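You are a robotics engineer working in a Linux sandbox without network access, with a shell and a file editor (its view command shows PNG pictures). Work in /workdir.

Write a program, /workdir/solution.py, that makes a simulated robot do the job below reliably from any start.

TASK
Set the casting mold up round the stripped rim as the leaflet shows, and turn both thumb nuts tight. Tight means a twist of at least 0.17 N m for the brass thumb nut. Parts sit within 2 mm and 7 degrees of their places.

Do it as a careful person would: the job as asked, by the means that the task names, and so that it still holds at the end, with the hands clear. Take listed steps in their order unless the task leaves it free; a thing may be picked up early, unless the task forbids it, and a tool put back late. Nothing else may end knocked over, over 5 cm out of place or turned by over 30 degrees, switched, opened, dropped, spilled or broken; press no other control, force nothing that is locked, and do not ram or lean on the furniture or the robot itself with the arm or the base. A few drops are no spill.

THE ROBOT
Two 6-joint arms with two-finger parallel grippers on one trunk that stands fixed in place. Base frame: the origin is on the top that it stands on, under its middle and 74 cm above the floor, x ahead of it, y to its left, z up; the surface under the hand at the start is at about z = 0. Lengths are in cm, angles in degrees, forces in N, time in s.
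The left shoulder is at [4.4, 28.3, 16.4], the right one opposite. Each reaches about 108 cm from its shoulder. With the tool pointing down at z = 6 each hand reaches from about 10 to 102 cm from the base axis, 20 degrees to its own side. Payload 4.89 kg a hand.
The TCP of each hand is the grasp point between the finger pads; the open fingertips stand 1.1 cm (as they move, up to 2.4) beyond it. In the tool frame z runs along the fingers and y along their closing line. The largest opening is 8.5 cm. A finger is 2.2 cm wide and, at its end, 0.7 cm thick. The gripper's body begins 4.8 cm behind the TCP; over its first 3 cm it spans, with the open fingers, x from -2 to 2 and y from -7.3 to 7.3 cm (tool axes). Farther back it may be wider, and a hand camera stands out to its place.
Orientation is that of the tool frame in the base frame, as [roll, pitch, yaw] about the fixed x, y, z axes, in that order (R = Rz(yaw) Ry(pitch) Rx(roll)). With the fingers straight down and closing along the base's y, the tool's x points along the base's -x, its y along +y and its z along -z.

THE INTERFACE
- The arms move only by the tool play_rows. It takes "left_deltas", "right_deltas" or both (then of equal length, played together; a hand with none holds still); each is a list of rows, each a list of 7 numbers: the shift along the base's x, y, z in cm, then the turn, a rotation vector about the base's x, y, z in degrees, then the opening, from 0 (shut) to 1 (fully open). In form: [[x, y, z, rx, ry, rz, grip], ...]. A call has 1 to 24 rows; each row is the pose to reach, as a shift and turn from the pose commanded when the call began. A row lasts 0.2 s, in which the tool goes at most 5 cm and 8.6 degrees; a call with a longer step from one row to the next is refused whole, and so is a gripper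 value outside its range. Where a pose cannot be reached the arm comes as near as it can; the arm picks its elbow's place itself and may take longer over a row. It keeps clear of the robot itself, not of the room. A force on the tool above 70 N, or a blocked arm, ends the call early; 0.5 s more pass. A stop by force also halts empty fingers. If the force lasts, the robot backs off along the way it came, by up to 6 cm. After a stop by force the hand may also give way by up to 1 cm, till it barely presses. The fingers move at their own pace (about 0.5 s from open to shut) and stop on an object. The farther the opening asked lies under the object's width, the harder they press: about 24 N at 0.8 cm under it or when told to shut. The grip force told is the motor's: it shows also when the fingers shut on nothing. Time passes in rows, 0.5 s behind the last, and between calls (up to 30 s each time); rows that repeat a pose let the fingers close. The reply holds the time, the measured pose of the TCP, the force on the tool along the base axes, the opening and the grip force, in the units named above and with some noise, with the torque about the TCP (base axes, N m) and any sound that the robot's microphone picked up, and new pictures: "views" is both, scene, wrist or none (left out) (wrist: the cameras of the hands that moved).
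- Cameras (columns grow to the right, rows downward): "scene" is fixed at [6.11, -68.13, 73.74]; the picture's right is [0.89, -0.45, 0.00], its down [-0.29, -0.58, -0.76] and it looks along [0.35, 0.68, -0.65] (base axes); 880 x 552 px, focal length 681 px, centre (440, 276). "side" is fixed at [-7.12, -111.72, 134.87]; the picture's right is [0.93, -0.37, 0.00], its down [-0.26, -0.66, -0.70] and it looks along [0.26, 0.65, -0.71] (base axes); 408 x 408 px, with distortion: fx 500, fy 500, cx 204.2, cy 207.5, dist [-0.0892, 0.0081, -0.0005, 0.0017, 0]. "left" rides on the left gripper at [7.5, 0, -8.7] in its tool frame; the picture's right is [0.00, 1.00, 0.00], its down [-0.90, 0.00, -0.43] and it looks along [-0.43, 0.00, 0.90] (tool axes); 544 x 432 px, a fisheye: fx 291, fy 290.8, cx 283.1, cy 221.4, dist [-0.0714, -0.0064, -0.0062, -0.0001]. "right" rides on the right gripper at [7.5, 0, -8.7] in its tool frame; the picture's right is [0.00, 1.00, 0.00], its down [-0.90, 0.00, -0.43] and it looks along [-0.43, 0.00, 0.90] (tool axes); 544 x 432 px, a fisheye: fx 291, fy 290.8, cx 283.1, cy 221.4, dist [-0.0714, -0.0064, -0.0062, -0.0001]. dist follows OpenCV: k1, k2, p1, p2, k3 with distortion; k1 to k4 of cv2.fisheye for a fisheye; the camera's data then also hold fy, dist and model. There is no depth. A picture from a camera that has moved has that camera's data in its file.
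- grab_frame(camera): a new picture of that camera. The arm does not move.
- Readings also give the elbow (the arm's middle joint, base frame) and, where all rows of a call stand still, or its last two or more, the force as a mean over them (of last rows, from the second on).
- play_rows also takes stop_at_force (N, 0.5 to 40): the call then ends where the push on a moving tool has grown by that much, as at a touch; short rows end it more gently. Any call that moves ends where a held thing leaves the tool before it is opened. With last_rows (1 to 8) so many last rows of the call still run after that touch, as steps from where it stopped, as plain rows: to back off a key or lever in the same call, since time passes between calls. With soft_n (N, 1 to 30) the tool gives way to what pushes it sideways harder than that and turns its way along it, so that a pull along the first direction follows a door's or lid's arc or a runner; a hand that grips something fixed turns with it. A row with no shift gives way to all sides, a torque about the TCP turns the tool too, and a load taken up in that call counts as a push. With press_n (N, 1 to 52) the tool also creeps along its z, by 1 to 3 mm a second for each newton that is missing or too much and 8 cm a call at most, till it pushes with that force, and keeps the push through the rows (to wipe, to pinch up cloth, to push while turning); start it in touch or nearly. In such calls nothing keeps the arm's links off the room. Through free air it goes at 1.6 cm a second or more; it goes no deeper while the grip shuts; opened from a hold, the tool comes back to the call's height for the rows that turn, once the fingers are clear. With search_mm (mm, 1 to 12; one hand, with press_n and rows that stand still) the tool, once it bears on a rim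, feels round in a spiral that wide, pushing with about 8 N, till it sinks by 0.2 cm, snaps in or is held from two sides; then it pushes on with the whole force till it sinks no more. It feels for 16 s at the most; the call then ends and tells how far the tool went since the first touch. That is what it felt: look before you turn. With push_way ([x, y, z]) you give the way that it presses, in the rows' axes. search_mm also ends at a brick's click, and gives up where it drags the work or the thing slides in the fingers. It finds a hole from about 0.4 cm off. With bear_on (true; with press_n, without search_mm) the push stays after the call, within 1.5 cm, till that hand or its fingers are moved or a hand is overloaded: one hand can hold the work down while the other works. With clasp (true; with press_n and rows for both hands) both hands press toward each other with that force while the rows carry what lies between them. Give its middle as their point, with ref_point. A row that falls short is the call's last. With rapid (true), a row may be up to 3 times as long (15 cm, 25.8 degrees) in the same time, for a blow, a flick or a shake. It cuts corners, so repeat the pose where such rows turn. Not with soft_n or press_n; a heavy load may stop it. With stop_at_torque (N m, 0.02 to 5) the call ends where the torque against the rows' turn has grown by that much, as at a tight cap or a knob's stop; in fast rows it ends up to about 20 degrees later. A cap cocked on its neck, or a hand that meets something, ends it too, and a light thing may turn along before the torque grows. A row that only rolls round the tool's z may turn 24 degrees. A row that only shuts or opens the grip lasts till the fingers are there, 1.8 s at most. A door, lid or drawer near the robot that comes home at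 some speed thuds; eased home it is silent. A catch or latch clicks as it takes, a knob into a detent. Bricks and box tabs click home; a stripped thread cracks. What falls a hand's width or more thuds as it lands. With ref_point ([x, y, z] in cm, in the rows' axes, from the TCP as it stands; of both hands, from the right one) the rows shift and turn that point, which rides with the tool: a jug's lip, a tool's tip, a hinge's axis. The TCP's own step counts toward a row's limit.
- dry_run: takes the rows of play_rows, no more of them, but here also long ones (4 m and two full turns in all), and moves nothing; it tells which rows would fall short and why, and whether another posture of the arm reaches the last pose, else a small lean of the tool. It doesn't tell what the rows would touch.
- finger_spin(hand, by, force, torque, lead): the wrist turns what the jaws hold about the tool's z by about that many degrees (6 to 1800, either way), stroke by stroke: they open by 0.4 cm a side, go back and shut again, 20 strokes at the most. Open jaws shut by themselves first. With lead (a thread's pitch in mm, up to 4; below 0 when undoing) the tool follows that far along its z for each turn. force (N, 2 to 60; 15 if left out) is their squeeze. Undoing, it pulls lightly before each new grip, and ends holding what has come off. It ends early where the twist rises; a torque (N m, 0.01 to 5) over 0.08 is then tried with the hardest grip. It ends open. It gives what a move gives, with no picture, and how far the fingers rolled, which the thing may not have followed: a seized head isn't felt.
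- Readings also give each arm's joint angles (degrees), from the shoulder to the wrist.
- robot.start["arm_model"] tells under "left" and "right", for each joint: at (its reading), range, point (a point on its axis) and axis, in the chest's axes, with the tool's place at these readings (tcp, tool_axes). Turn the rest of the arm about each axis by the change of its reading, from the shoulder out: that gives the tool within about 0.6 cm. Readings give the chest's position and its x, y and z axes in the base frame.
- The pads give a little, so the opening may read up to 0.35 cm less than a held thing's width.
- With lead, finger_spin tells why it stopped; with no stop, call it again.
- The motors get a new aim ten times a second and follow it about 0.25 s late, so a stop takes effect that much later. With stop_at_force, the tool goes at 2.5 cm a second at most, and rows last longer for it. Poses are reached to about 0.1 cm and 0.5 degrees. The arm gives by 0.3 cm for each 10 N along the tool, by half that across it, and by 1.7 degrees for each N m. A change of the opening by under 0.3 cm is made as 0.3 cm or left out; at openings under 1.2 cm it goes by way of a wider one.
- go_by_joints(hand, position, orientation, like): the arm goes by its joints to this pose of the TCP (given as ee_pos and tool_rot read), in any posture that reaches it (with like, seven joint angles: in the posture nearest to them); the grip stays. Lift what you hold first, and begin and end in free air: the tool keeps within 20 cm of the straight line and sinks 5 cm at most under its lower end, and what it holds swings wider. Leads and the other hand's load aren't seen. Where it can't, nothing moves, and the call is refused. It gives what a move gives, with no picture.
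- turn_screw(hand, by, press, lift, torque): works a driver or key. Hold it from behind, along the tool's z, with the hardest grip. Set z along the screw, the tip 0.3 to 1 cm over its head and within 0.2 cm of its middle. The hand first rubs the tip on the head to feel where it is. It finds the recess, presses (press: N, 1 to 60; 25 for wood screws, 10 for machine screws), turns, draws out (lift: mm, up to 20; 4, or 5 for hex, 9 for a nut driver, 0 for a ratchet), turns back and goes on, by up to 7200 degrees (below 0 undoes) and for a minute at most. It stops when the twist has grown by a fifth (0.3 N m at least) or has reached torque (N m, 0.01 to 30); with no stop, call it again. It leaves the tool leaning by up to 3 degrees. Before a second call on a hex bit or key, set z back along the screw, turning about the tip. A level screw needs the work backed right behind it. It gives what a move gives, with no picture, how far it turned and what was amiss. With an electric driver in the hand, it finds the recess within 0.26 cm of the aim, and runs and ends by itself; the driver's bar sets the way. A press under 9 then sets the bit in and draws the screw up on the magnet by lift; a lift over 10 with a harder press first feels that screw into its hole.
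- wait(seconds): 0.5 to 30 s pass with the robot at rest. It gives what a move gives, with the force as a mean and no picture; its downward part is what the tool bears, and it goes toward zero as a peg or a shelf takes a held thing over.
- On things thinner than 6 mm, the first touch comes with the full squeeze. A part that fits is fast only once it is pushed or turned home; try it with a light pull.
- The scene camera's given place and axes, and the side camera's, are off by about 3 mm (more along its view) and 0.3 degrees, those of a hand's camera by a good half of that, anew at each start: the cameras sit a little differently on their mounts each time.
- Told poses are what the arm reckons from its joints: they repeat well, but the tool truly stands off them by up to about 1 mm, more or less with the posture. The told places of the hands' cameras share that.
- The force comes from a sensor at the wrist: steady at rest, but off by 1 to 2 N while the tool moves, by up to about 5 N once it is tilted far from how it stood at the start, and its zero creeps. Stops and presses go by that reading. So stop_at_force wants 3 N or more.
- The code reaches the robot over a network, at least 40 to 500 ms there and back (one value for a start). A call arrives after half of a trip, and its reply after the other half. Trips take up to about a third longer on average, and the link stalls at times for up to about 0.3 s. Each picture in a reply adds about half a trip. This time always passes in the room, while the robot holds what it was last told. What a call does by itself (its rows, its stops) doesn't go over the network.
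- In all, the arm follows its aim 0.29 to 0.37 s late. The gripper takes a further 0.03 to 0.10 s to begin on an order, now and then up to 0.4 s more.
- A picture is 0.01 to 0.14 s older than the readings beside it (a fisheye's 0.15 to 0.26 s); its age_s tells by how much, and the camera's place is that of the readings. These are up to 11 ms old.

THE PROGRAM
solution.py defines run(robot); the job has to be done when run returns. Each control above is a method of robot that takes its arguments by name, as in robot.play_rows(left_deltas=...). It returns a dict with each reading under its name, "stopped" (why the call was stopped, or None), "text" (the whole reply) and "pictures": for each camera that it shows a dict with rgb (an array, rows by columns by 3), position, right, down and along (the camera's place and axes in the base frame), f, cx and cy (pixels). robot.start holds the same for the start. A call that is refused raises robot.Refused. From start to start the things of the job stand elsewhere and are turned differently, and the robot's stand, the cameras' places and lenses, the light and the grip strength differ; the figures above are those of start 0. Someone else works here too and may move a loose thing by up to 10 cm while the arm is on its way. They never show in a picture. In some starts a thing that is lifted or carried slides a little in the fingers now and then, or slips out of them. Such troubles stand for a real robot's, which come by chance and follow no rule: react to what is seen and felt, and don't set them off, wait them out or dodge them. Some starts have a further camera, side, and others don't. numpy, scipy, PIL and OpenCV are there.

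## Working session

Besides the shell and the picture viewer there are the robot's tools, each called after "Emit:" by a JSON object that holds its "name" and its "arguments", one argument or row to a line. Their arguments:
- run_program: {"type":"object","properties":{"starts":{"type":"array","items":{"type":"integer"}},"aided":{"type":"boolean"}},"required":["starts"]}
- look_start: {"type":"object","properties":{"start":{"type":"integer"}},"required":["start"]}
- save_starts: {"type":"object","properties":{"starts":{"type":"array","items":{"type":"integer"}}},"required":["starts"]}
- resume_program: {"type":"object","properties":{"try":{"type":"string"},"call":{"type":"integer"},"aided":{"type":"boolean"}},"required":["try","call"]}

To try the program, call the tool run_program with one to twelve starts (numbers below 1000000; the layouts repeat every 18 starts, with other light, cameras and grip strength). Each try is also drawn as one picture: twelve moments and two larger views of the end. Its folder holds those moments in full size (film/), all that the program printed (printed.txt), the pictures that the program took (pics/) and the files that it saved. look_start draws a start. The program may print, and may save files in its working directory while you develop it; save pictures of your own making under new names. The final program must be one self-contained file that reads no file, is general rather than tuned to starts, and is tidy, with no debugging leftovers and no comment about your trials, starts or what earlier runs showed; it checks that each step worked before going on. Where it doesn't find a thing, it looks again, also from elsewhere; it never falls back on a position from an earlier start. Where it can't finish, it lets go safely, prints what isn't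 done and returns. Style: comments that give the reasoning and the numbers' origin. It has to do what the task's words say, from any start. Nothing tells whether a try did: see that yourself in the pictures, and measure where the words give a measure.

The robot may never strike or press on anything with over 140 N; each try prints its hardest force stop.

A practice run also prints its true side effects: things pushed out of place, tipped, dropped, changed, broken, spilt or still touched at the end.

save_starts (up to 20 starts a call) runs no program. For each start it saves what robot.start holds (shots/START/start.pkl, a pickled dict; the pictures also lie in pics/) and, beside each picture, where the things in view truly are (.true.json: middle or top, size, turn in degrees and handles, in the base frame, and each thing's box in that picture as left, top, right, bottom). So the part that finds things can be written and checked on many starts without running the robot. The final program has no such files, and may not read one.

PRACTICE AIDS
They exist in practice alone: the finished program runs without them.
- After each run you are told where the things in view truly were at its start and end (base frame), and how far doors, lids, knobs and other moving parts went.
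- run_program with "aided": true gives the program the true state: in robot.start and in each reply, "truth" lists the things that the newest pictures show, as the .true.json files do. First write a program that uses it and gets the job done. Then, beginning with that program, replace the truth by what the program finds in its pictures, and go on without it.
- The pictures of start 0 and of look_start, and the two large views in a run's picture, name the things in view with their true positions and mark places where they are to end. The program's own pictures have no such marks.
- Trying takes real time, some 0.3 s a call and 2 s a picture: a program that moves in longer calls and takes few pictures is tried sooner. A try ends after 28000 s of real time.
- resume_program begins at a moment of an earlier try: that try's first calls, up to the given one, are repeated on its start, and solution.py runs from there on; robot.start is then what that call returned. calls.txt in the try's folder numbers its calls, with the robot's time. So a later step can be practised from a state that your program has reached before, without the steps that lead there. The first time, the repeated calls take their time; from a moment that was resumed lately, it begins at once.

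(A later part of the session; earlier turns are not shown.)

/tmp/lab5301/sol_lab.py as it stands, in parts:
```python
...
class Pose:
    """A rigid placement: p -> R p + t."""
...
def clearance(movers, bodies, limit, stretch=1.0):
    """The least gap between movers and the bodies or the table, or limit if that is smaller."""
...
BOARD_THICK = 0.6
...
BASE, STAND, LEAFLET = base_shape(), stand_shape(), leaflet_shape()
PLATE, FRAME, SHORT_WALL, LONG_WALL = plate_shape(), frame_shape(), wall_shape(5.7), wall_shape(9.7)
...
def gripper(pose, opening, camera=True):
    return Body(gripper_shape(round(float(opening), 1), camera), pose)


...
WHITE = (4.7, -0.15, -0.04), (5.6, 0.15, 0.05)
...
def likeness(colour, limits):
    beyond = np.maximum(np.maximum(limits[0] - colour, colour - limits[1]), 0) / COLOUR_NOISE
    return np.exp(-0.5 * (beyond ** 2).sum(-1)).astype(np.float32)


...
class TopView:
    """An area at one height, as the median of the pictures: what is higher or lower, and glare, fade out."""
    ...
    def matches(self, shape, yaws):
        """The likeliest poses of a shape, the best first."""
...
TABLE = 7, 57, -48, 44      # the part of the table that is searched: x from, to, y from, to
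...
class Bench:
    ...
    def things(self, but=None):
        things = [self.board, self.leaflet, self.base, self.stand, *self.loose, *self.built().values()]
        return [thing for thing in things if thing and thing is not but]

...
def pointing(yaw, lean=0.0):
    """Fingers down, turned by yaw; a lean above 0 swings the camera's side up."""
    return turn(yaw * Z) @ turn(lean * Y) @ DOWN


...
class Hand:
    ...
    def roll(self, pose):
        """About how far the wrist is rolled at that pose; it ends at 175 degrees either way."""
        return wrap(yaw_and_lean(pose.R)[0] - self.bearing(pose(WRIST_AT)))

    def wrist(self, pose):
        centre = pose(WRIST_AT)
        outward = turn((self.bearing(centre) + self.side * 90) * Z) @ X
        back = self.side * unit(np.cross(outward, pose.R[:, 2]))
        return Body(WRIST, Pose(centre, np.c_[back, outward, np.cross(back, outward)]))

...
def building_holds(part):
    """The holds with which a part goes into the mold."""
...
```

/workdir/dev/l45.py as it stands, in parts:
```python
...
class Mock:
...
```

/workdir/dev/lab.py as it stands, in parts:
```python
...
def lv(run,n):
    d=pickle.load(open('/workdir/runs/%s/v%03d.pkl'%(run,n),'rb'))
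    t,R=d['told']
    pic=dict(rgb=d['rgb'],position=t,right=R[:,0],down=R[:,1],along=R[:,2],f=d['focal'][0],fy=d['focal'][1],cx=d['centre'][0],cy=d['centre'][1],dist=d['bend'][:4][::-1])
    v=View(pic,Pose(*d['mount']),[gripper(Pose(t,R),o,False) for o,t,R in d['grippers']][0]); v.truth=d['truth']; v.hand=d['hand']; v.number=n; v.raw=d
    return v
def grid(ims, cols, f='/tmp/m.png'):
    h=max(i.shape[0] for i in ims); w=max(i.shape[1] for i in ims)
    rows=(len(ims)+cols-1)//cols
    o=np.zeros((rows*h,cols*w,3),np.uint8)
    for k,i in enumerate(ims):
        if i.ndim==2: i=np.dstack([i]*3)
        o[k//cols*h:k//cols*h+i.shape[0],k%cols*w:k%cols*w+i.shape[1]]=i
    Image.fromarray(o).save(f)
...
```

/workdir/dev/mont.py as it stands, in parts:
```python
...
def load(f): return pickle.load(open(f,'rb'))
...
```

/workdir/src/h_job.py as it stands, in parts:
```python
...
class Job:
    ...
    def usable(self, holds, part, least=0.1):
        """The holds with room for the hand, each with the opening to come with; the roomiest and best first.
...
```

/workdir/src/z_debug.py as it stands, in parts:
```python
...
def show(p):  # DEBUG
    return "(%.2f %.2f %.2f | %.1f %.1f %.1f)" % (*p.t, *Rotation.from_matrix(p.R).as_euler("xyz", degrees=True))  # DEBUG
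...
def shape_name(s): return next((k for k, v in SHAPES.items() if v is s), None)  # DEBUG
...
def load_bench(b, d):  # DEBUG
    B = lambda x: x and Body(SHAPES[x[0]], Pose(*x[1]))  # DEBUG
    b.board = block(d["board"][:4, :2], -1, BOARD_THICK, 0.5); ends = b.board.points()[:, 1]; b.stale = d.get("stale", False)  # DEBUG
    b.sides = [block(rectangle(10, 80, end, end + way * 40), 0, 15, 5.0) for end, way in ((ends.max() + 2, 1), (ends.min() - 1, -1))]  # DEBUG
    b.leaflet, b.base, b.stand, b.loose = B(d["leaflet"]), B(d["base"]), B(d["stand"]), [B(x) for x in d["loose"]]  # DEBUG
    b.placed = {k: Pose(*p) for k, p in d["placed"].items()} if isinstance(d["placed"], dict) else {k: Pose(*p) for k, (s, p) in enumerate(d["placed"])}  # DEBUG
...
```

Emit:
{"name": "run_program", "arguments": {
  "starts": [26,27,28,29],
  "aided": true
}}

```text
start 26: the program ran to its end; ended at 1325 s after 595 calls; force stops 0; side effects: none; picture: runs/021_start26/film.png
truly, at the start (base frame, cm): green pattern plate middle [41.8, 25.2, 1.5], turned -94.0 degrees; stripped master rim middle [20.0, 17.4, 1.5], turned 66.0 degrees; red pouring cone middle [28.7, -24.9, 2.2], turned 82.0 degrees; yellow register dome middle [31.9, 7.2, 1.4], turned 80.0 degrees; yellow register dome middle [20.3, 3.6, 1.4], turned -89.0 degrees; long mold wall middle [32.0, 22.5, 3.2], turned -90.0 degrees; short mold wall middle [25.2, 22.5, 3.2], turned -90.0 degrees; long mold wall middle [35.4, 22.5, 3.2], turned -90.0 degrees; short mold wall middle [28.6, 22.5, 3.2], turned -90.0 degrees; black clamp frame middle [40.4, -30.6, 1.0], turned 171.0 degrees; brass thumb nut middle [33.3, -15.2, 1.3], turned -180.0 degrees; brass thumb nut middle [21.2, -7.4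, 1.3], turned 123.0 degrees; casting mold leaflet middle [60.9, -4.0, 13.9], turned -90.0 degrees; slotted wall stand middle [30.3, 22.5, 1.3], turned -90.0 degrees; blue project board middle [44.8, -4.0, 0.3], turned -90.0 degrees; mold base middle [38.3, -4.0, 4.4], turned -90.0 degrees
truly, at the end (base frame, cm): green pattern plate middle [38.1, -3.9, 2.7], turned -89.0 degrees; stripped master rim middle [38.1, -3.5, 3.9], turned 100.0 degrees; red pouring cone middle [38.2, -7.0, 4.6], turned 139.0 degrees; yellow register dome middle [39.9, -0.7, 3.8], turned -139.0 degrees; yellow register dome middle [36.3, -0.7, 3.8], turned -19.0 degrees; long mold wall middle [34.8, -3.9, 4.0], turned -89.0 degrees; short mold wall middle [38.2, -9.3, 4.0], turned -180.0 degrees; long mold wall middle [41.4, -3.9, 4.0], turned -89.0 degrees; short mold wall middle [38.0, 1.3, 4.0], turned 1.0 degrees; black clamp frame middle [38.2, -3.9, 6.6], turned -89.0 degrees; brass thumb nut middle [38.0, 3.1, 7.7], turned -174.0 degrees; brass thumb nut middle [38.2, -10.9, 7.7], turned 45.0 degrees; teal club t-shirt middle [30.5, 49.1, 4.1], its own corners (two of the hem, then the upper outer ends) [[16.9, 53.5, 0.2], [30.5, 50.9, 0.1], [21.9, 41.4, 0.3], [23.5, 57.0, 0.1]], the middle of its top edge [44.4, 48.2, 0.9], 13% lying open; shipping label middle [25.5, -48.0, 7.5], turned -90.0 degrees; label feeder middle [28.1, -48.0, 3.8], turned -90.0 degrees; carton leaflet middle [52.9, -77.0, 13.3], turned -90.0 degrees
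truly, parts that move: brown carton back bottom flap turns from 90 (shut) to 0 (open) degrees: 0 at the start, 0 to 0 on the way, 0 at the end; brown carton back wall turns from 90 (shut) to 0 (open) degrees: 178 at the start, 178 to 178 on the way, 178 at the end; brown carton front bottom flap turns from 90 (shut) to 0 (open) degrees: 0 at the start, 0 to 0 on the way, 0 at the end
73
  spin 900.0 None (38.11 3.05 10.04 | -179.1 0.3 -4.6) 3.73
  spin 225.0 the twist at the wrist rose to the torque asked for (38.02 3.09 9.92 | 179.7 -0.6 173.8) 3.65
== 10 nut clock 922.8 view 119 cpu 71
  base 120 (38.13 -3.91 0.58 | -0.0 -0.0 -88.8) 0.82
  find 120 NUT guesses 2 ['1.37/0.88 t2', '1.37/0.88 t2']
  part (38.05 3.12 7.04 | 2.8 0.3 -88.8) over seat 0.06
== 11 nut clock 930.1 view 122 cpu 71
  find 123 NUT guesses 2 ['1.41/0.92 t0', '1.31/0.92free t1']
  part (21.13 -7.42 0.62 | -0.0 -0.0 -0.1) over seat inf
  grip left (21.12 -7.42 3.45 | -180.0 0.0 162.6) width 2.4 2.43 [ 0.9 -0.5  1. ] up None
  in hand 126 [-0.03 -0.04 -0.08] tilt 0.3 ['79/90', '42/99', '55/98', '61/99']
  base 126 (38.09 -3.92 0.59 | -0.0 0.0 -88.8) 0.72
  down [ 0.    0.02 -0.7 ] short 0.10 (38.30 -10.87 10.44 | 179.7 -0.1 91.4)
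== 11 nut clock 956.7 view 126 cpu 72
  base 127 (38.09 -3.92 0.59 | -0.0 -0.0 -88.8) 0.78
  find 127 NUT guesses 2 ['1.36/0.87 t1', '1.36/0.87 t1']
  part (38.25 -10.95 7.61 | 0.3 -1.6 -88.8) over seat 0.62
  spin 1050.0 None (38.26 -10.91 10.25 | 179.8 -0.1 -16.3) 3.75
  spin 900.0 None (38.22 -10.93 10.06 | -179.7 0.7 -15.9) 3.75
  spin 225.0 the twist at the wrist rose to the torque asked for (38.19 -10.91 9.99 | -179.7 -0.4 157.9) 3.75
== 11 nut clock 1134.4 view 129 cpu 73
  base 130 (38.05 -3.97 0.60 | -0.0 0.0 -89.2) 0.82
  find 130 NUT guesses 2 ['1.36/0.86 t2', '1.34/0.84 t2']
  part (38.20 -10.96 7.04 | 2.2 -0.5 -89.2) over seat 0.04
UNDO zero [0.02 0.02 0.02 0.02 0.02]
UNDO 10 force 34.4 0.1: T-0.032+-0.049 nut -171.0 base -89.0
UNDO    -1 -0.9: T0.014+-0.055 nut -171.0 base -89.0
UNDO    -2 -1.8: T0.034+-0.059 nut -171.0 base -89.0
UNDO    -3 -2.7: T0.056+-0.047 nut -172.0 base -89.0
UNDO    -4 -3.6: T0.082+-0.052 nut -172.0 base -89.0
UNDO    -6 -5.7: T0.108+-0.046 nut -173.0 base -89.0
UNDO    -8 -7.5: T0.106+-0.021 nut -173.0 base -89.0
UNDO    -11 -10.6: T0.090+-0.051 nut -174.0 base -89.0
UNDO zero [0.01 0.01 0.01 0.01 0.01]
UNDO 11 force 34.2 -0.1: T-0.068+-0.047 nut 23.0 base -89.0
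UNDO    1 1.0: T-0.130+-0.009 nut 24.0 base -89.0
UNDO    2 2.1: T-0.014+-0.022 nut 26.0 base -89.0
UNDO    3 2.9: T-0.084+-0.056 nut 27.0 base -89.0
UNDO    4 4.1: T-0.038+-0.046 nut 29.0 base -89.0
UNDO    6 6.1: T-0.056+-0.036 nut 32.0 base -89.0
UNDO    8 8.0: T-0.066+-0.022 nut 34.0 base -89.0
UNDO    12 12.1: T-0.022+-0.031 nut 38.0 base -89.0
UNDO    18 18.0: T-0.032+-0.004 nut 45.0 base -89.0
The mold is set up and both nuts are tight.

start 27: the program ran to its end; ended at 719 s after 200 calls; force stops 0; side effects: none; picture: runs/021_start27/film.png
truly, at the start (base frame, cm): green pattern plate middle [43.0, 11.7, 1.5], turned -117.0 degrees; stripped master rim middle [13.3, 8.2, 0.9], turned -158.0 degrees; red pouring cone middle [20.6, -26.9, 2.2], turned -60.0 degrees; yellow register dome middle [19.3, -19.3, 1.4], turned -46.0 degrees; yellow register dome middle [13.8, 0.5, 0.8], turned 128.0 degrees; long mold wall middle [32.0, 17.5, 3.2], turned -90.0 degrees; short mold wall middle [25.2, 17.5, 3.2], turned -90.0 degrees; long mold wall middle [35.4, 17.5, 3.2], turned -90.0 degrees; short mold wall middle [28.6, 17.5, 3.2], turned -90.0 degrees; black clamp frame middle [42.8, -32.0, 1.0], turned -90.0 degrees; brass thumb nut middle [26.5, -33.1, 1.3], turned 19.0 degrees; brass thumb nut middle [26.4, -3.9, 1.3], turned 64.0 degrees; casting mold leaflet middle [60.9, -9.0, 13.9], turned -90.0 degrees; slotted wall stand middle [30.3, 17.5, 1.3], turned -90.0 degrees; blue project board middle [44.8, -9.0, 0.3], turned -90.0 degrees; mold base middle [38.3, -9.0, 4.4], turned -90.0 degrees
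truly, at the end (base frame, cm): green pattern plate middle [41.4, 8.7, 1.5], turned -126.0 degrees; stripped master rim middle [13.3, 8.2, 0.9], turned -158.0 degrees; red pouring cone middle [20.6, -26.9, 2.2], turned -60.0 degrees; yellow register dome middle [19.3, -19.3, 1.4], turned -46.0 degrees; yellow register dome middle [13.8, 0.5, 0.8], turned 128.0 degrees; long mold wall middle [32.0, 17.5, 3.2], turned -90.0 degrees; short mold wall middle [25.2, 17.5, 3.2], turned -90.0 degrees; long mold wall middle [35.4, 17.5, 3.2], turned -90.0 degrees; short mold wall middle [28.6, 17.5, 3.2], turned -90.0 degrees; black clamp frame middle [42.8, -32.0, 1.0], turned -90.0 degrees; brass thumb nut middle [26.5, -33.1, 1.3], turned 19.0 degrees; brass thumb nut middle [26.4, -3.9, 1.3], turned 64.0 degrees; teal club t-shirt middle [30.4, 44.1, 4.1], its own corners (two of the hem, then the upper outer ends) [[16.9, 48.5, 0.2], [30.5, 45.9, 0.1], [21.9, 36.4, 0.3], [23.5, 52.0, 0.1]], the middle of its top edge [44.4, 43.2, 0.9], 13% lying open; shipping label middle [25.5, -53.0, 7.5], turned -90.0 degrees; label feeder middle [28.1, -53.0, 3.8], turned -90.0 degrees; casting mold leaflet middle [60.9, -9.0, 13.9], turned -90.0 degrees
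truly, parts that move: brown carton back top flap turns from 90 (shut) to 0 (open) degrees: 0 at the start, 0 to 0 on the way, 0 at the end; brown carton back wall turns from 90 (shut) to 0 (open) degrees: 178 at the start, 178 to 178 on the way, 178 at the end; brown carton left wall turns from 90 (shut) to 0 (open) degrees: 2 at the start, 2 to 2 on the way, 2 at the end
83 t0', '1.34/0.83free t0']
  part (41.41 8.59 0.58 | 0.0 -0.0 -126.6) over seat inf
plate: the hand can't get at it
== 0 plate clock 242.6 view 29 cpu 107
  find 30 PLATE guesses 5 ['1.46/0.86 t0', '1.45/0.85 t0', '1.36/0.86free t0']
  part (41.38 8.68 0.55 | -0.0 0.0 -126.4) over seat inf
plate: the hand can't get at it
== 0 plate clock 287.9 view 32 cpu 123
  find 33 PLATE guesses 5 ['1.41/0.80 t0', '1.35/0.74 t0', '1.30/0.79free t0']
  part (41.43 8.62 0.58 | -0.0 -0.1 -126.6) over seat inf
plate: the hand can't get at it
== 0 plate clock 327.8 view 35 cpu 133
  find 36 PLATE guesses 5 ['1.46/0.87 t0', '1.46/0.86 t0', '1.36/0.86free t0']
  part (41.38 8.68 0.56 | -0.0 0.0 -126.4) over seat inf
plate: the hand can't get at it
== 0 plate clock 372.2 view 38 cpu 148
  find 39 PLATE guesses 5 ['1.48/0.86 t0', '1.43/0.81 t0', '1.36/0.84free t1']
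  part (41.42 8.63 0.54 | -0.1 -0.0 -126.6) over seat inf
plate: the hand can't get at it
== 0 plate clock 412.9 view 41 cpu 158
  find 42 PLATE guesses 5 ['1.45/0.85 t0', '1.45/0.85 t0', '1.35/0.84free t0']
  part (41.39 8.69 0.55 | -0.0 0.0 -126.4) over seat inf
plate: the hand can't get at it
== 0 plate clock 456.1 view 44 cpu 171
  find 45 PLATE guesses 5 ['1.45/0.84 t0', '1.44/0.83 t0', '1.35/0.84free t0']
  part (41.42 8.63 0.56 | -0.1 -0.0 -126.6) over seat inf
plate: the hand can't get at it
== 0 plate clock 496.9 view 47 cpu 181
  find 48 PLATE guesses 5 ['1.46/0.86 t0', '1.45/0.85 t0', '1.36/0.86free t0']
  part (41.39 8.68 0.56 | -0.0 0.0 -126.4) over seat inf
plate: the hand can't get at it
== 0 plate clock 540.1 view 50 cpu 194
  find 51 PLATE guesses 5 ['1.43/0.82 t0', '1.42/0.81 t0', '1.32/0.81free t0']
  part (41.43 8.63 0.56 | -0.0 -0.0 -126.6) over seat inf
plate: the hand can't get at it
== 0 plate clock 581.2 view 53 cpu 204
  find 54 PLATE guesses 5 ['1.47/0.87 t0', '1.46/0.86 t0', '1.37/0.86free t0']
  part (41.38 8.68 0.54 | -0.0 0.0 -126.4) over seat inf
plate: the hand can't get at it
== 0 plate clock 624.0 view 56 cpu 217
  find 57 PLATE guesses 5 ['1.42/0.81 t0', '1.41/0.80 t0', '1.32/0.82free t1']
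  part (41.42 8.62 0.56 | -0.1 0.0 -126.6) over seat inf
plate: the hand can't get at it
== 0 plate clock 664.4 view 59 cpu 226
  find 60 PLATE guesses 5 ['1.46/0.86 t0', '1.44/0.84 t0', '1.36/0.86free t0']
  part (41.39 8.69 0.58 | -0.0 0.0 -126.4) over seat inf
plate: the hand can't get at it
Not done: plate, dome, dome, rim, cone, short wall, short wall, long wall, long wall, frame, nut, nut

start 28: the program ran to its end; ended at 1109 s after 445 calls; force stops 0; side effects: none; picture: runs/021_start28/film.png
truly, at the start (base frame, cm): green pattern plate middle [46.7, 24.1, 1.5], turned 63.0 degrees; stripped master rim middle [29.6, 5.8, 1.5], turned -169.0 degrees; red pouring cone middle [20.6, 14.4, 2.2], turned -154.0 degrees; yellow register dome middle [24.1, 3.0, 1.4], turned -176.0 degrees; yellow register dome middle [28.4, -2.8, 1.4], turned -116.0 degrees; long mold wall middle [32.0, 22.5, 3.2], turned -90.0 degrees; short mold wall middle [25.2, 22.5, 3.2], turned -90.0 degrees; long mold wall middle [35.4, 22.5, 3.2], turned -90.0 degrees; short mold wall middle [28.6, 22.5, 3.2], turned -90.0 degrees; black clamp frame middle [40.4, -26.5, 1.0], turned 3.0 degrees; brass thumb nut middle [22.6, -12.2, 1.3], turned -161.0 degrees; brass thumb nut middle [22.7, -30.0, 1.3], turned -123.0 degrees; casting mold leaflet middle [60.9, -4.0, 13.9], turned -90.0 degrees; blue project board middle [44.8, -4.0, 0.3], turned -90.0 degrees; mold base middle [38.3, -4.0, 4.4], turned -90.0 degrees; teal club t-shirt middle [30.5, 49.1, 4.1], its own corners (two of the hem, then the upper outer ends) [[16.9, 53.5, 0.2], [30.5, 50.9, 0.1], [21.9, 41.4, 0.3], [23.5, 57.0, 0.1]], the middle of its top edge [44.4, 48.2, 0.9], 13% lying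 open
truly, at the end (base frame, cm): green pattern plate middle [38.2, -3.9, 2.7], turned -90.0 degrees; stripped master rim middle [38.2, -3.5, 3.9], turned 160.0 degrees; red pouring cone middle [38.2, -7.0, 4.6], turned 17.0 degrees; yellow register dome middle [36.4, -0.8, 3.8], turned 72.0 degrees; yellow register dome middle [40.0, -0.7, 3.8], turned -110.0 degrees; long mold wall middle [30.5, -6.1, 0.9], turned -90.0 degrees; short mold wall middle [38.3, -9.3, 4.0], turned 180.0 degrees; long mold wall middle [41.6, -4.0, 4.0], turned -90.0 degrees; short mold wall middle [38.3, 1.3, 4.0], turned 0.0 degrees; black clamp frame middle [40.4, -26.5, 1.0], turned 3.0 degrees; brass thumb nut middle [22.6, -12.2, 1.3], turned -161.0 degrees; brass thumb nut middle [22.7, -30.0, 1.3], turned -123.0 degrees; teal club t-shirt middle [30.5, 49.1, 4.1], its own corners (two of the hem, then the upper outer ends) [[16.9, 53.5, 0.2], [30.5, 50.9, 0.1], [21.9, 41.4, 0.3], [23.5, 57.0, 0.1]], the middle of its top edge [44.4, 48.2, 0.9], 13% lying open; shipping label middle [25.5, -48.0, 7.5], turned -90.0 degrees; label feeder middle [28.1, -48.0, 3.8], turned -90.0 degrees; carton leaflet middle [52.9, -77.0, 13.3], turned -90.0 degrees
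truly, parts that move: brown carton back top flap turns from 90 (shut) to 0 (open) degrees: 0 at the start, 0 to 0 on the way, 0 at the end; brown carton back wall turns from 90 (shut) to 0 (open) degrees: 178 at the start, 178 to 178 on the way, 178 at the end; brown carton front bottom flap turns from 90 (shut) to 0 (open) degrees: 0 at the start, 0 to 0 on the way, 0 at the end; brown carton left bottom flap turns from 90 (shut) to 0 (open) degrees: 0 at the start, 0 to 0 on the way, 0 at the end; brown carton back bottom flap turns from 90 (shut) to 0 (open) degrees: 0 at the start, 0 to 0 on the way, 0 at the end
uesses 2 ['1.41/0.83 t90', '1.31/0.84free t90']
  part (28.60 -2.98 0.89 | 90.0 -0.0 89.8) over seat inf
  nudge (31.26 3.60 3.27 | 180.0 0.0 150.0) (28.76 -0.73 3.27 | 180.0 0.0 150.0)
== 8 long wall clock 765.0 view 107 cpu 138
  find 108 LONG_WALL guesses 20 ['1.50/0.92 t90', '1.50/0.92 t90', '1.50/0.92 t90']
  find 111 LONG_WALL guesses 2 ['1.50/0.92 t90', '1.42/0.93free t90']
  part (28.39 -6.67 0.86 | 89.9 0.0 93.5) over seat inf
  nudge (30.34 -13.41 3.25 | 180.0 0.0 180.0) (30.34 -8.41 3.25 | 180.0 0.0 180.0)
== 8 long wall clock 812.3 view 113 cpu 159
  find 114 LONG_WALL guesses 2 ['1.39/0.80 t90', '1.29/0.81free t90']
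  part (28.40 -6.46 0.85 | 90.0 -0.0 93.1) over seat inf
  nudge (30.86 -13.18 3.23 | 180.0 0.0 180.0) (30.86 -8.18 3.23 | 180.0 0.0 180.0)
== 8 long wall clock 848.5 view 116 cpu 175
  find 117 LONG_WALL guesses 23 ['1.42/0.84 t90', '1.41/0.84 t90', '1.41/0.84 t90']
  find 120 LONG_WALL guesses 2 ['1.37/0.79 t90', '1.27/0.79free t90']
  part (28.51 -2.71 0.87 | 90.0 0.0 90.1) over seat inf
  nudge (30.70 4.15 3.25 | 180.0 0.0 180.0) (30.70 -0.85 3.25 | 180.0 0.0 180.0)
== 8 long wall clock 898.8 view 122 cpu 196
  find 123 LONG_WALL guesses 22 ['1.38/0.80 t90', '1.38/0.80 t90', '1.38/0.80 t90']
  find 126 LONG_WALL guesses 2 ['1.38/0.80 t90', '1.29/0.81free t90']
  part (32.88 -6.26 0.87 | -90.0 -0.0 89.7) over seat inf
  nudge (30.66 -13.10 3.24 | 180.0 0.0 180.0) (30.66 -8.10 3.24 | 180.0 0.0 180.0)
== 8 long wall clock 948.6 view 128 cpu 217
  find 129 LONG_WALL guesses 22 ['1.41/0.84 t90', '1.41/0.84 t90', '1.41/0.84 t90']
  find 132 LONG_WALL guesses 2 ['1.37/0.79 t90', '1.31/0.83free t90']
  part (28.44 -2.58 0.85 | 90.0 -0.1 90.2) over seat inf
  nudge (30.62 4.28 3.24 | 180.0 0.0 180.0) (30.62 -0.72 3.24 | 180.0 0.0 180.0)
== 8 long wall clock 996.3 view 134 cpu 236
  find 135 LONG_WALL guesses 21 ['1.37/0.79 t90', '1.37/0.79 t90', '1.37/0.79 t90']
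  find 138 LONG_WALL guesses 2 ['1.38/0.80 t90', '1.26/0.78free t90']
  part (32.83 -6.18 0.87 | -90.0 -0.0 90.1) over seat inf
  nudge (30.63 -13.03 3.24 | 180.0 0.0 180.0) (30.63 -8.03 3.24 | 180.0 0.0 180.0)
== 8 long wall clock 1044.6 view 140 cpu 255
  find 141 LONG_WALL guesses 22 ['1.37/0.79 t90', '1.37/0.79 t90', '1.37/0.79 t90']
  find 144 LONG_WALL guesses 2 ['1.39/0.82 t90', '1.29/0.82free t90']
  part (28.40 -2.52 0.89 | 90.0 -0.0 90.3) over seat inf
  nudge (30.58 4.34 3.27 | 180.0 0.0 180.0) (30.58 -0.66 3.27 | 180.0 0.0 180.0)
Not done: long wall, frame, nut, nut

start 29: the program ran to its end; ended at 1781 s after 535 calls; force stops 0; side effects: none; picture: runs/021_start29/film.png
truly, at the start (base frame, cm): green pattern plate middle [44.4, 18.5, 1.5], turned 113.0 degrees; stripped master rim middle [19.4, 1.2, 1.5], turned -70.0 degrees; red pouring cone middle [29.9, 12.2, 2.2], turned 133.0 degrees; yellow register dome middle [29.7, 6.3, 1.4], turned -16.0 degrees; yellow register dome middle [11.8, 0.2, 0.8], turned 174.0 degrees; long mold wall middle [32.0, 22.5, 3.2], turned -90.0 degrees; short mold wall middle [25.2, 22.5, 3.2], turned -90.0 degrees; long mold wall middle [35.4, 22.5, 3.2], turned -90.0 degrees; short mold wall middle [28.6, 22.5, 3.2], turned -90.0 degrees; black clamp frame middle [42.8, -27.0, 1.0], turned -90.0 degrees; brass thumb nut middle [19.0, 7.6, 1.3], turned -165.0 degrees; brass thumb nut middle [30.7, -17.9, 1.3], turned -120.0 degrees; casting mold leaflet middle [60.9, -4.0, 13.9], turned -90.0 degrees; blue project board middle [44.8, -4.0, 0.3], turned -90.0 degrees; mold base middle [38.3, -4.0, 4.4], turned -90.0 degrees; slotted wall stand middle [30.3, 22.5, 1.3], turned -90.0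 degrees
truly, at the end (base frame, cm): green pattern plate middle [37.8, -4.0, 2.7], turned -92.0 degrees; stripped master rim middle [37.9, -3.6, 3.9], turned -77.0 degrees; red pouring cone middle [37.7, -7.1, 4.6], turned 97.0 degrees; yellow register dome middle [39.7, -0.9, 3.8], turned -23.0 degrees; yellow register dome middle [36.1, -0.8, 3.8], turned 73.0 degrees; long mold wall middle [34.5, -3.9, 4.0], turned -92.0 degrees; short mold wall middle [37.6, -9.2, 4.0], turned 178.0 degrees; long mold wall middle [41.1, -4.1, 4.0], turned -92.0 degrees; short mold wall middle [38.0, 1.3, 4.0], turned -2.0 degrees; black clamp frame middle [37.8, -4.0, 6.6], turned -92.0 degrees; brass thumb nut middle [38.1, 3.1, 7.7], turned 14.0 degrees; brass thumb nut middle [37.6, -10.9, 7.7], turned -145.0 degrees; teal club t-shirt middle [30.5, 49.1, 4.1], its own corners (two of the hem, then the upper outer ends) [[16.9, 53.5, 0.2], [30.5, 50.9, 0.1], [21.9, 41.4, 0.3], [23.5, 57.0, 0.1]], the middle of its top edge [44.4, 48.2, 0.9], 13% lying open; shipping label middle [25.5, -48.0, 7.5], turned -90.0 degrees; label feeder middle [28.1, -48.0, 3.8], turned -90.0 degrees; carton leaflet middle [52.9, -77.0, 13.3], turned -90.0 degrees
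truly, parts that move: brown carton back wall turns from 90 (shut) to 0 (open) degrees: 178 at the start, 178 to 178 on the way, 178 at the end; brown carton left wall turns from 90 (shut) to 0 (open) degrees: 2 at the start, 2 to 2 on the way, 2 at the end; brown carton back bottom flap turns from 90 (shut) to 0 (open) degrees: 0 at the start, 0 to 0 on the way, 0 at the end
']
  base 115 (38.06 -3.87 0.61 | -0.0 0.0 -89.5) 0.82
  find 115 LONG_WALL guesses 2 ['1.26/0.91 t1', '1.20/0.83 t1']
  part (34.77 -3.94 2.03 | 0.0 -1.0 -89.3) over seat 0.21
== 11 nut clock 1147.8 view 117 cpu 46
  base 118 (38.06 -3.87 0.60 | 0.0 -0.0 -89.5) 0.80
  find 118 NUT guesses 2 ['1.33/0.84 t2', '1.33/0.84 t3']
  part (38.17 -10.92 7.05 | 1.5 -2.6 -89.5) over seat 0.04
  spin 824.0 None (38.19 -10.76 9.61 | 180.0 0.5 29.8) 3.72
  spin 950.0 None (38.00 -10.76 9.58 | 179.7 0.6 -19.4) 3.69
  spin 216.0 it turns too hard, or the strokes slip, at about 0.54 N m (37.87 -10.78 9.48 | -179.9 -0.5 100.2) 3.77
  spin 156.0 it turns too hard, or the strokes slip, at about 0.48 N m (37.84 -10.74 9.48 | -179.9 -0.6 99.3) 3.77
== 11 nut clock 1379.5 view 120 cpu 46
  base 121 (37.90 -3.83 0.61 | -0.0 -0.0 -90.9) 0.77
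  find 121 NUT guesses 2 ['1.35/0.83 t3', '1.34/0.82 t3']
  part (37.84 -10.88 7.00 | 1.6 -2.7 -90.9) over seat 0.01
  spin 559.0 it turns too hard, or the strokes slip, at about 0.52 N m (37.78 -10.77 9.48 | -179.9 0.4 97.2) 3.77
  spin 313.0 it turns too hard, or the strokes slip, at about 0.57 N m (37.68 -10.83 9.48 | -179.8 0.1 125.7) 3.77
  spin 343.0 the twist at the wrist rose to the torque asked for (37.64 -10.86 9.48 | -179.9 0.2 124.8) 3.77
== 11 nut clock 1603.6 view 123 cpu 47
  base 124 (37.77 -3.88 0.63 | -0.0 -0.0 -91.9) 0.77
  find 124 NUT guesses 2 ['1.29/0.81 t2', '1.29/0.81 t2']
  part (37.63 -10.92 7.02 | 2.0 -2.2 -92.0) over seat 0.01
UNDO zero [0. 0. 0. 0. 0.]
UNDO 10 force 33.9 0.3: T0.146+-0.081 nut 16.0 base -92.0
UNDO    -1 -0.8: T0.134+-0.096 nut 15.0 base -92.0
UNDO    -2 -1.8: T0.134+-0.083 nut 15.0 base -92.0
UNDO    -3 -2.9: T0.148+-0.046 nut 15.0 base -92.0
UNDO    -4 -3.7: T0.114+-0.051 nut 14.0 base -92.0
UNDO    -6 -5.9: T0.052+-0.073 nut 14.0 base -92.0
UNDO    -8 -7.8: T0.020+-0.070 nut 14.0 base -92.0
UNDO    -11 -10.9: T0.036+-0.092 nut 14.0 base -92.0
UNDO zero [ 0.    0.    0.    0.   -0.01]
UNDO 11 force 33.5 0.3: T0.182+-0.037 nut -147.0 base -92.0
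UNDO    1 1.2: T0.098+-0.031 nut -147.0 base -92.0
UNDO    2 2.0: T0.036+-0.027 nut -147.0 base -92.0
UNDO    3 3.1: T0.012+-0.055 nut -147.0 base -92.0
UNDO    4 3.8: T-0.012+-0.059 nut -147.0 base -92.0
UNDO    6 5.8: T-0.074+-0.076 nut -147.0 base -92.0
UNDO    8 7.7: T-0.104+-0.048 nut -146.0 base -92.0
UNDO    12 11.7: T-0.084+-0.008 nut -146.0 base -92.0
UNDO    18 17.9: T-0.132+-0.022 nut -145.0 base -92.0
The mold is set up and both nuts are tight.
```

```bash
cd /workdir; dev/sum.sh 021 | cut -c1-700 | grep -v UNDO | awk '!(/can.t get at it/ && ++n>2)'; grep -h -i "sound\|crack" runs/021_start29/trace.txt | cut -c1-300 | head; grep -h finger_spin runs/021_start29/trace.txt | cut -c1-600 | head -5
```

```text
--- 021_start26
0 plate@0: mount0.85 SURVEY F2[1.40/0.79 t0] at(41.7 25.1 0.5) L w5.91 up[0.0.1.] put(45.00 25.00) touch-0.09 | F2[1.37/0.78 t0] at(45.0 25.0 0.5) L w5.91 <<INJECTED DROP at (38.11 -4.04 12.18 | 179.9 -0.2 89.8)>> <<plate: dropped on purpose>>
0 plate@18: F14[0.99/0.55free t32] F21[1.20/0.73free t37] at(39.1 7.2 3.5) L w5.91 hand[-0.02 -0.03 -0.05] short3.92 SEARCH [-0.05 0.02 -0.09] short 0.09 True 5.91 | F2[1.34/0.74 t1] over0.11
1 dome@28: F2[1.52/0.95 t0] at(31.8 7.2 0.7) L w1.35 hand[-0. 0.04 0.03] short-0.07 | F2[1.56/0.94 t1] over0.02
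2 dome@35: F2[1.53/0.94 t0] at(20.2 3.6 0.6) L w1.4 hand[-0.07 0.03 -0.1 ] short0.04 | F2[1.53/0.91 t1] over0.04
3 rim@42: F2[1.52/0.92 t0] at(19.9 17.4 0.7) L w3.51 hand[-0.02 0.1 0. ] short0.14 | F2[1.47/0.92 t1] over0.14
4 cone@49: F2[1.41/0.83 t0] at(28.6 -24.9 0.7) L w2.32 hand[ 0.01 0.06 -0.05] short0.18 | F2[1.42/0.91 t0] over0.08
5 short@56: F3[1.29/0.90 t0] at(28.6 22.5 1.0) L w5.67 hand[-0.03 0.05 -0.05] short0.08 | F2[1.36/0.81 t0] over0.01
6 short@63: F3[1.26/0.86 t0] at(25.1 22.5 1.0) L w5.67 hand[-0.15 0.01 0.02] short3.25 SEARCH [-0.03 0.05 -0.68] short -0.02 True 5.67 | F2[1.42/0.88 t1] over0.02
7 long@70: F3[1.37/0.85 t0] at(35.3 22.5 1.0) L w0.49 <<INJECTED DROP at (41.50 -4.02 15.51 | -179.7 -0.5 90.3)>> <<long wall: dropped on purpose>>
7 long@73: F33[1.34/0.85free t88] F27[1.36/0.87free t90] at(43.6 7.8 1.6) L w4.35 up[0.1.0.] put(42.81 12.78) touch-0.00 | F2[1.41/0.82 t90] at(42.8 12.8 0.9) L w4.4 up[1.0.0.] put(42.81 21.79) touch0.05 | F12[1.49/0.90 t90] F2[1.48/0.89 t90] at(43.1 16.6 0.9) L w4.4 up[1.0.0.] put(42.81 21.80) touch0.04 | F2[1.49/0.94 t90] at(42.8 21.8 5.4) L w0.51 up[0.0.1.] put(47.00 22.00) touch-0.03 | F2[1.58/0.98 t0] at(46.9 22.0 0.6) L w0.49 hand[-0.07 0.07 0.3 ] short-0.26 | F2[1.52/0.96 t0] over0.01
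8 long@98: F3[1.44/0.93 t0] at(31.9 22.5 1.0) L w0.49 hand[-0.04 0.09 -0.01] short3.85 SEARCH [-0.11 0.06 0.01] short -0.01 True 0.51 | F2[1.36/0.83 t0] over0.05
9 frame@105: F2[1.36/0.92 t0] at(40.3 -30.6 0.7) L w8.21 hand[0.01 0.08 0.02] short0.40 SEARCH [-0. -0.04 -0.05] short 0.05 True 8.21 | F2[1.38/0.87 t0] over0.04
10 nut@112: F2[1.38/0.92 t0] at(33.2 -15.2 0.6) L w2.48 hand[-0.03 0.06 -0.07] short0.09 | F2[1.33/0.84 t1] over0.65 spin1050.0 spin900.0 spin225.0T | F2[1.37/0.88 t2] over0.06
--- 021_start27
0 plate@0: mount0.85 SURVEY F2[1.41/0.81 t0] at(42.9 11.7 0.6) <<nudge (46.77 17.31 3.91 | 180.0 0.0 180.0) (46.77 12.31 3.91 | 180.0 0.0 180.0)>>
0 plate@15: F24[1.46/0.85 t0] F5[1.48/0.87 t0] at(41.4 8.7 0.5) <<plate: the hand can't get at it>>
0 plate@21: mount0.77 F5[1.44/0.83 t0] at(41.4 8.6 0.6) <<plate: the hand can't get at it>>
--- 021_start28
0 plate@0: mount0.84 SURVEY F2[1.43/0.85 t0] at(46.7 24.1 0.6) L w5.92 hand[-0.09 -0. 0.01] short-0.03 | F2[1.36/0.76 t0] over0.04
1 dome@19: F2[1.50/0.94 t0] at(28.4 -2.8 0.6) L w1.36 hand[-0.03 0.01 -0.16] short0.03 | F2[1.53/0.91 t1] over0.02
2 dome@26: F2[1.53/0.96 t0] at(24.1 3.0 0.6) L w1.41 hand[-0.05 0.06 -0.05] short-0.13 | F2[1.48/0.91 t1] over0.06
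3 rim@33: F2[1.49/0.93 t0] at(29.6 5.9 0.7) L w3.4 hand[0.03 0.02 0.03] short0.10 | F2[1.44/0.93 t1] over0.13
4 cone@40: F2[1.43/0.85 t0] at(20.6 14.5 0.6) L w2.31 hand[-0.01 -0.01 -0.11] short0.10 | F2[1.39/0.88 t0] over0.08
5 short@47: F3[1.34/0.89 t0] at(28.6 22.6 1.0) L w5.67 hand[-0.07 0.01 0.07] short3.20 SEARCH [-0.05 0.07 -0.61] short -0.09 True 5.67 | F2[1.27/0.78 t0] over0.02
6 short@54: F3[1.30/0.88 t0] at(25.2 22.5 1.0) L w5.67 hand[-0.06 0. 0.09] short0.74 SEARCH [-0.04 -0.04 -0.52] short -0.18 False 5.71 | F2[1.38/0.88 t1] over0.01
7 long@61: F3[1.41/0.86 t0] at(35.5 22.5 1.0) L w0.53 <<INJECTED DROP at (41.61 -3.60 15.26 | -179.7 -0.3 88.8)>> <<long wall: dropped on purpose>>
7 long@64: F13[none: 0.97 0.45 col 0.76 bad 0 flat 1] F24[1.18/0.71free t37] F27[1.36/0.88free t38] at(39.9 5.0 3.5) L w0.48 hand[0.04 0.01 0.44] short3.84 SEARCH [-0.13 0.01 0.13] short -0.12 True 0.48 | F2[1.45/0.92 t1] over0.04
8 long@77: F3[1.34/0.86 t0] at(32.0 22.6 1.0) L w0.48 <<INJECTED DROP at (35.03 -3.95 13.54 | 180.0 0.2 89.9)>> <<long wall: dropped on purpose>>
8 long@80: F28[1.05/0.53 t5] at(35.0 -3.5 1.9) L w0.0 <<long wall: the fingers didn't get it>>
8 long@83: F31[1.36/0.87free t77] F27[1.35/0.86free t72] at(29.6 -2.1 0.8) <<nudge (31.81 4.77 3.39 | 180.0 0.0 180.0) (31.81 -0.23 3.39 | 180.0 0.0 180.0)>>
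8 long@89: F21[1.30/0.73 t90] at(28.9 -4.3 0.9) <<nudge (31.53 -10.87 3.24 | -180.0 0.0 -150.0) (29.03 -6.54 3.24 | -180.0 0.0 -150.0)>>
8 long@92: F18[1.47/0.89 t90] at(33.1 -3.1 0.9) <<nudge (31.33 3.48 3.25 | 180.0 0.0 150.0) (28.83 -0.85 3.25 | 180.0 0.0 150.0)>>
8 long@95: F22[1.49/0.90 t90] F2[1.50/0.92 t90] at(28.4 -6.8 0.9) <<nudge (30.38 -13.53 3.25 | 180.0 0.0 180.0) (30.38 -8.53 3.25 | 180.0 0.0 180.0)>>
8 long@101: F22[1.40/0.82 t90] F2[1.41/0.83 t90] at(28.6 -3.0 0.9) <<nudge (31.26 3.60 3.27 | 180.0 0.0 150.0) (28.76 -0.73 3.27 | 180.0 0.0 150.0)>>
8 long@107: F20[1.50/0.92 t90] F2[1.50/0.92 t90] at(28.4 -6.7 0.9) <<nudge (30.34 -13.41 3.25 | 180.0 0.0 180.0) (30.34 -8.41 3.25 | 180.0 0.0 180.0)>>
8 long@113: F2[1.39/0.80 t90] at(28.4 -6.5 0.8) <<nudge (30.86 -13.18 3.23 | 180.0 0.0 180.0) (30.86 -8.18 3.23 | 180.0 0.0 180.0)>>
8 long@116: F23[1.42/0.84 t90] F2[1.37/0.79 t90] at(28.5 -2.7 0.9) <<nudge (30.70 4.15 3.25 | 180.0 0.0 180.0) (30.70 -0.85 3.25 | 180.0 0.0 180.0)>>
8 long@122: F22[1.38/0.80 t90] F2[1.38/0.80 t90] at(32.9 -6.3 0.9) <<nudge (30.66 -13.10 3.24 | 180.0 0.0 180.0) (30.66 -8.10 3.24 | 180.0 0.0 180.0)>>
8 long@128: F22[1.41/0.84 t90] F2[1.37/0.79 t90] at(28.4 -2.6 0.8) <<nudge (30.62 4.28 3.24 | 180.0 0.0 180.0) (30.62 -0.72 3.24 | 180.0 0.0 180.0)>>
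8 long@134: F21[1.37/0.79 t90] F2[1.38/0.80 t90] at(32.8 -6.2 0.9) <<nudge (30.63 -13.03 3.24 | 180.0 0.0 180.0) (30.63 -8.03 3.24 | 180.0 0.0 180.0)>>
8 long@140: F22[1.37/0.79 t90] F2[1.39/0.82 t90] at(28.4 -2.5 0.9) <<nudge (30.58 4.34 3.27 | 180.0 0.0 180.0) (30.58 -0.66 3.27 | 180.0 0.0 180.0)>> <<Not done: long wall, frame, nut, nut>>
--- 021_start29
0 plate@0: mount0.83 SURVEY F2[1.47/0.87 t0] at(44.3 18.5 0.5) L w5.93 hand[ 0.04 0.01 -0.01] short-0.02 | F2[1.40/0.80 t0] over0.05
1 dome@19: F2[1.48/0.94 t0] at(29.6 6.3 0.5) L w1.43 hand[-0.05 0.02 -0.11] short0.00 | F2[1.51/0.90 t1] over0.03
2 dome@26: F8[1.04/0.59 t0] at(11.8 0.2 -0.0) L w1.4 hand[-0.02 -0.02 -0.09] short0.09 | F2[1.44/0.87 t0] over0.05
3 rim@33: F2[1.47/0.87 t0] at(19.4 1.2 0.7) L w3.56 <<INJECTED DROP at (38.31 -3.72 10.46 | 179.9 0.2 105.1)>> <<rim: dropped on purpose>>
3 rim@36: F7[1.45/0.85 t0] F2[1.45/0.89 t0] at(27.8 -1.1 0.7) L w3.41 hand[0. 0. 0.] short-0.30 | F2[1.45/0.93 t0] over0.16
4 cone@46: F2[1.42/0.88 t0] at(29.9 12.2 0.6) L w2.37 hand[ 0.01 -0.03 -0.03] short0.10 | F2[1.34/0.83 t0] over0.09
5 short@53: F4[1.26/0.79 t0] at(28.5 22.5 0.9) L w5.67 hand[-0.01 0.03 0.09] short-0.01 | F2[1.36/0.82 t1] over0.04
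6 short@60: F3[1.27/0.80 t0] at(25.1 22.5 0.9) L w5.67 hand[-0.08 -0.03 0.1 ] short3.20 SEARCH [-0.1 -0.04 -0.62] short -0.07 True 5.67 | F2[1.42/0.90 t1] over0.03
7 long@67: F3[1.40/0.82 t0] at(35.4 22.5 1.0) L w0.47 hand[-0.03 -0.04 0.21] short-0.17 | F2[1.41/0.91 t1] over0.04
8 long@74: F3[1.37/0.82 t0] at(31.9 22.5 1.0) L w0.47 hand[-0.01 -0.03 0.47] short0.02 | F2[1.39/0.85 t1] over0.01
9 frame@81: F2[1.30/0.86 t0] at(42.8 -27.0 0.7) L w8.19 hand[-0.01 -0.04 0. ] short0.04 | F2[1.26/0.76 t0] over0.01
10 nut@88: F2[1.29/0.81 t0] at(19.0 7.6 0.6) L w2.44 <<INJECTED DROP at (34.04 4.07 13.33 | -179.9 -0.5 -128.7)>> <<nut: dropped on purpose>>
10 nut@91: F7[1.29/0.83 t0] at(31.7 4.5 0.7) L w2.47 hand[0.03 0.03 0.05] short0.01 | F2[1.40/0.88 t1] over0.64 spin1050.0 spin900.0 spin495.0 spin950.0 | F2[1.30/0.78 t2] over0.07 spin404.0T | F2[1.36/0.81 t2] over0.08
11 nut@104: F2[1.38/0.91 t0] at(30.7 -17.9 0.6) L w2.47 hand[-0.05 -0.02 -0.03] short0.09 | F2[1.36/0.84 t1] F21[1.05/0.70free t169] over0.61 spin1050.0 spin900.0 spin567.0 spin337.0
8 long@111: F2[1.22/0.85 t1] F2[1.26/0.91 t1] over0.21
203 567.8 left finger_spin {'hand': 'left', 'by': 1080, 'lead': 1.0, 'torque': 0.6} (38.25 3.06 10.26 | -179.4 0.6 -5.1) 3.8 [0.5 0.1 0. ] ['fingers rolled: 1050.0', 'strokes: 7']
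204 628.6 left finger_spin {'hand': 'left', 'by': 1080, 'lead': 1.0, 'torque': 0.6} (38.17 3.10 10.00 | -179.5 0.1 -4.9) 3.77 [ 1.1 -0.1  0. ] ['fingers rolled: 900.0', 'strokes: 6']
205 699.5 left finger_spin {'hand': 'left', 'by': 1080, 'lead': 1.0, 'torque': 0.6} (38.02 3.11 9.89 | -179.8 -0.6 39.3) 3.72 [ 0.6 -0.1 -0.5] ['fingers rolled: 495.0', 'strokes: 8']
206 767.2 left finger_spin {'hand': 'left', 'by': 1080, 'lead': 1.0, 'torque': 0.6} (38.04 3.19 9.65 | -179.9 -0.5 -8.8) 3.69 [ 0.5 -0.3 -0.4] ['fingers rolled: 950.0', 'strokes: 6']
213 842.6 left finger_spin {'hand': 'left', 'by': 1080, 'lead': 1.0, 'torque': 0.6} (38.01 3.22 9.64 | -179.8 0.3 81.5) 3.8 [ 0.9  0.4 -0.5] ['fingers rolled: 404.0', 'strokes: 8', 'stopped: the twist at the wrist rose to the torque asked for']
```

```bash
cd /workdir/dev; head -8 ../runs/021_start27/printed.txt; head -20 ../runs/021_start27/trace.txt | cut -c1-200 | grep dry; grep dry ../runs/021_start27/trace.txt | head -8 | cut -c1-300; cat > l46.py <<'E'
from l45 import *
rob=Mock(); job=rob.job=Job(rob); b=job.bench; load_bench(b,pickle.load(open('../runs/021_start27/state_015.pkl','rb')))
part=next(p for p in b.loose if p.shape is PLATE); print(show(part.pose)); job.hand.aim=Pose((40,10,16),pointing(0))
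for h in building_holds(part):
    print(show(h.tool),'roll %.0f'%job.hand.roll(h.tool),[ (shape_name(t.shape),round(clearance([gripper(h.tool,6.9),job.hand.wrist(h.tool)],[t],0.5,4.0),2)) for t in b.things(part)])
    print(clearance([gripper(h.tool, h.width + 0.5)], [part], 0.1))
print(len(job.usable(building_holds(part),part)))
E
python3 l46.py
```

```text
== 0 plate clock None view 0 cpu 0
mount left (-0.05 -0.07 -0.45 | -0.2 0.2 -0.0) (38.24 -8.96 0.60 | -0.0 -0.0 -90.0) 0.85
bench base (38.22 -8.96 0.63 | 0.0 0.0 -90.0) stand (29.60 17.42 0.53 | 0.0 0.0 179.9) leaflet (14.60 -4.40 0.60 | 0.0 0.0 0.0) board x 17.8
   PLATE 42.9 11.7; FRAME 42.7 -32.0; LONG_WALL 15.6 -30.1 t90; CONE 20.5 -26.9; RIM 13.3 8.0; NUT 26.4 -33.1 t180; DOME 13.7 0.5; DOME 55.6 -20.7 t11
  find 13 PLATE guesses 2 ['1.41/0.81 t0', '1.31/0.81free t0']
  part (42.94 11.71 0.58 | 0.0 0.0 -117.2) over seat inf
  nudge (46.77 17.31 3.91 | 180.0 0.0 180.0) (46.77 12.31 3.91 | 180.0 0.0 180.0)
== 0 plate clock 123.5 view 15 cpu 78
(42.94 11.71 0.58 | 0.0 0.0 -117.2)
(42.94 11.71 2.76 | 180.0 -0.0 62.8) roll -94 [(None, 0.5), ('LEAFLET', np.float64(-2.5)), ('BASE', 0.5), ('STAND', 0.5), ('FRAME', 0.5), ('LONG_WALL', 0.5), ('CONE', 0.5), ('RIM', 0.5), ('NUT', 0.5), ('DOME', 0.5), ('DOME', 0.5)]
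0.1
(42.94 11.71 2.76 | -180.0 0.0 -117.2) roll 86 [(None, 0.5), ('LEAFLET', np.float64(-2.5)), ('BASE', 0.5), ('STAND', 0.5), ('FRAME', 0.5), ('LONG_WALL', 0.5), ('CONE', 0.5), ('RIM', 0.5), ('NUT', 0.5), ('DOME', 0.5), ('DOME', 0.5)]
0.1
0
```

```bash
cd /workdir/dev; cat > l47.py <<'E'
from lab import *
run=sys.argv[1]; vs=[lv(run,n) for n in range(1,8)]
m=Pose(*lv(run,13).raw['mount'])
for v in vs: v.pose=v.told@m
low=TopView(vs,TABLE,BOARD_THICK,0.2)
def rgb(c):
    br,bl,g=np.moveaxis(c,-1,0); G=br+2*g/3; r=G-g-bl/2; b=r+bl
    return np.clip(np.exp(np.stack([r,G,b],-1))-8,0,255).astype(np.uint8)
im=rgb(low.colour).transpose(1,0,2)[::-1,::-1]
lk=(255*likeness(low.colour,WHITE)).astype(np.uint8).T[::-1,::-1]
grid([v.image.astype(np.uint8) for v in (vs[0],vs[2],vs[3],vs[5])]+[np.ascontiguousarray(im),lk],3)
print([show(p) for p in low.matches(LEAFLET,range(-30,31,2))[:4]])
E
python3 l47.py 021_start27
```

```text
['(14.60 -4.40 0.60 | 0.0 0.0 0.0)', '(51.60 -9.00 0.60 | 0.0 0.0 0.0)', '(33.00 3.40 0.60 | 0.0 0.0 2.0)', '(34.80 -21.00 0.60 | 0.0 0.0 4.0)']
```

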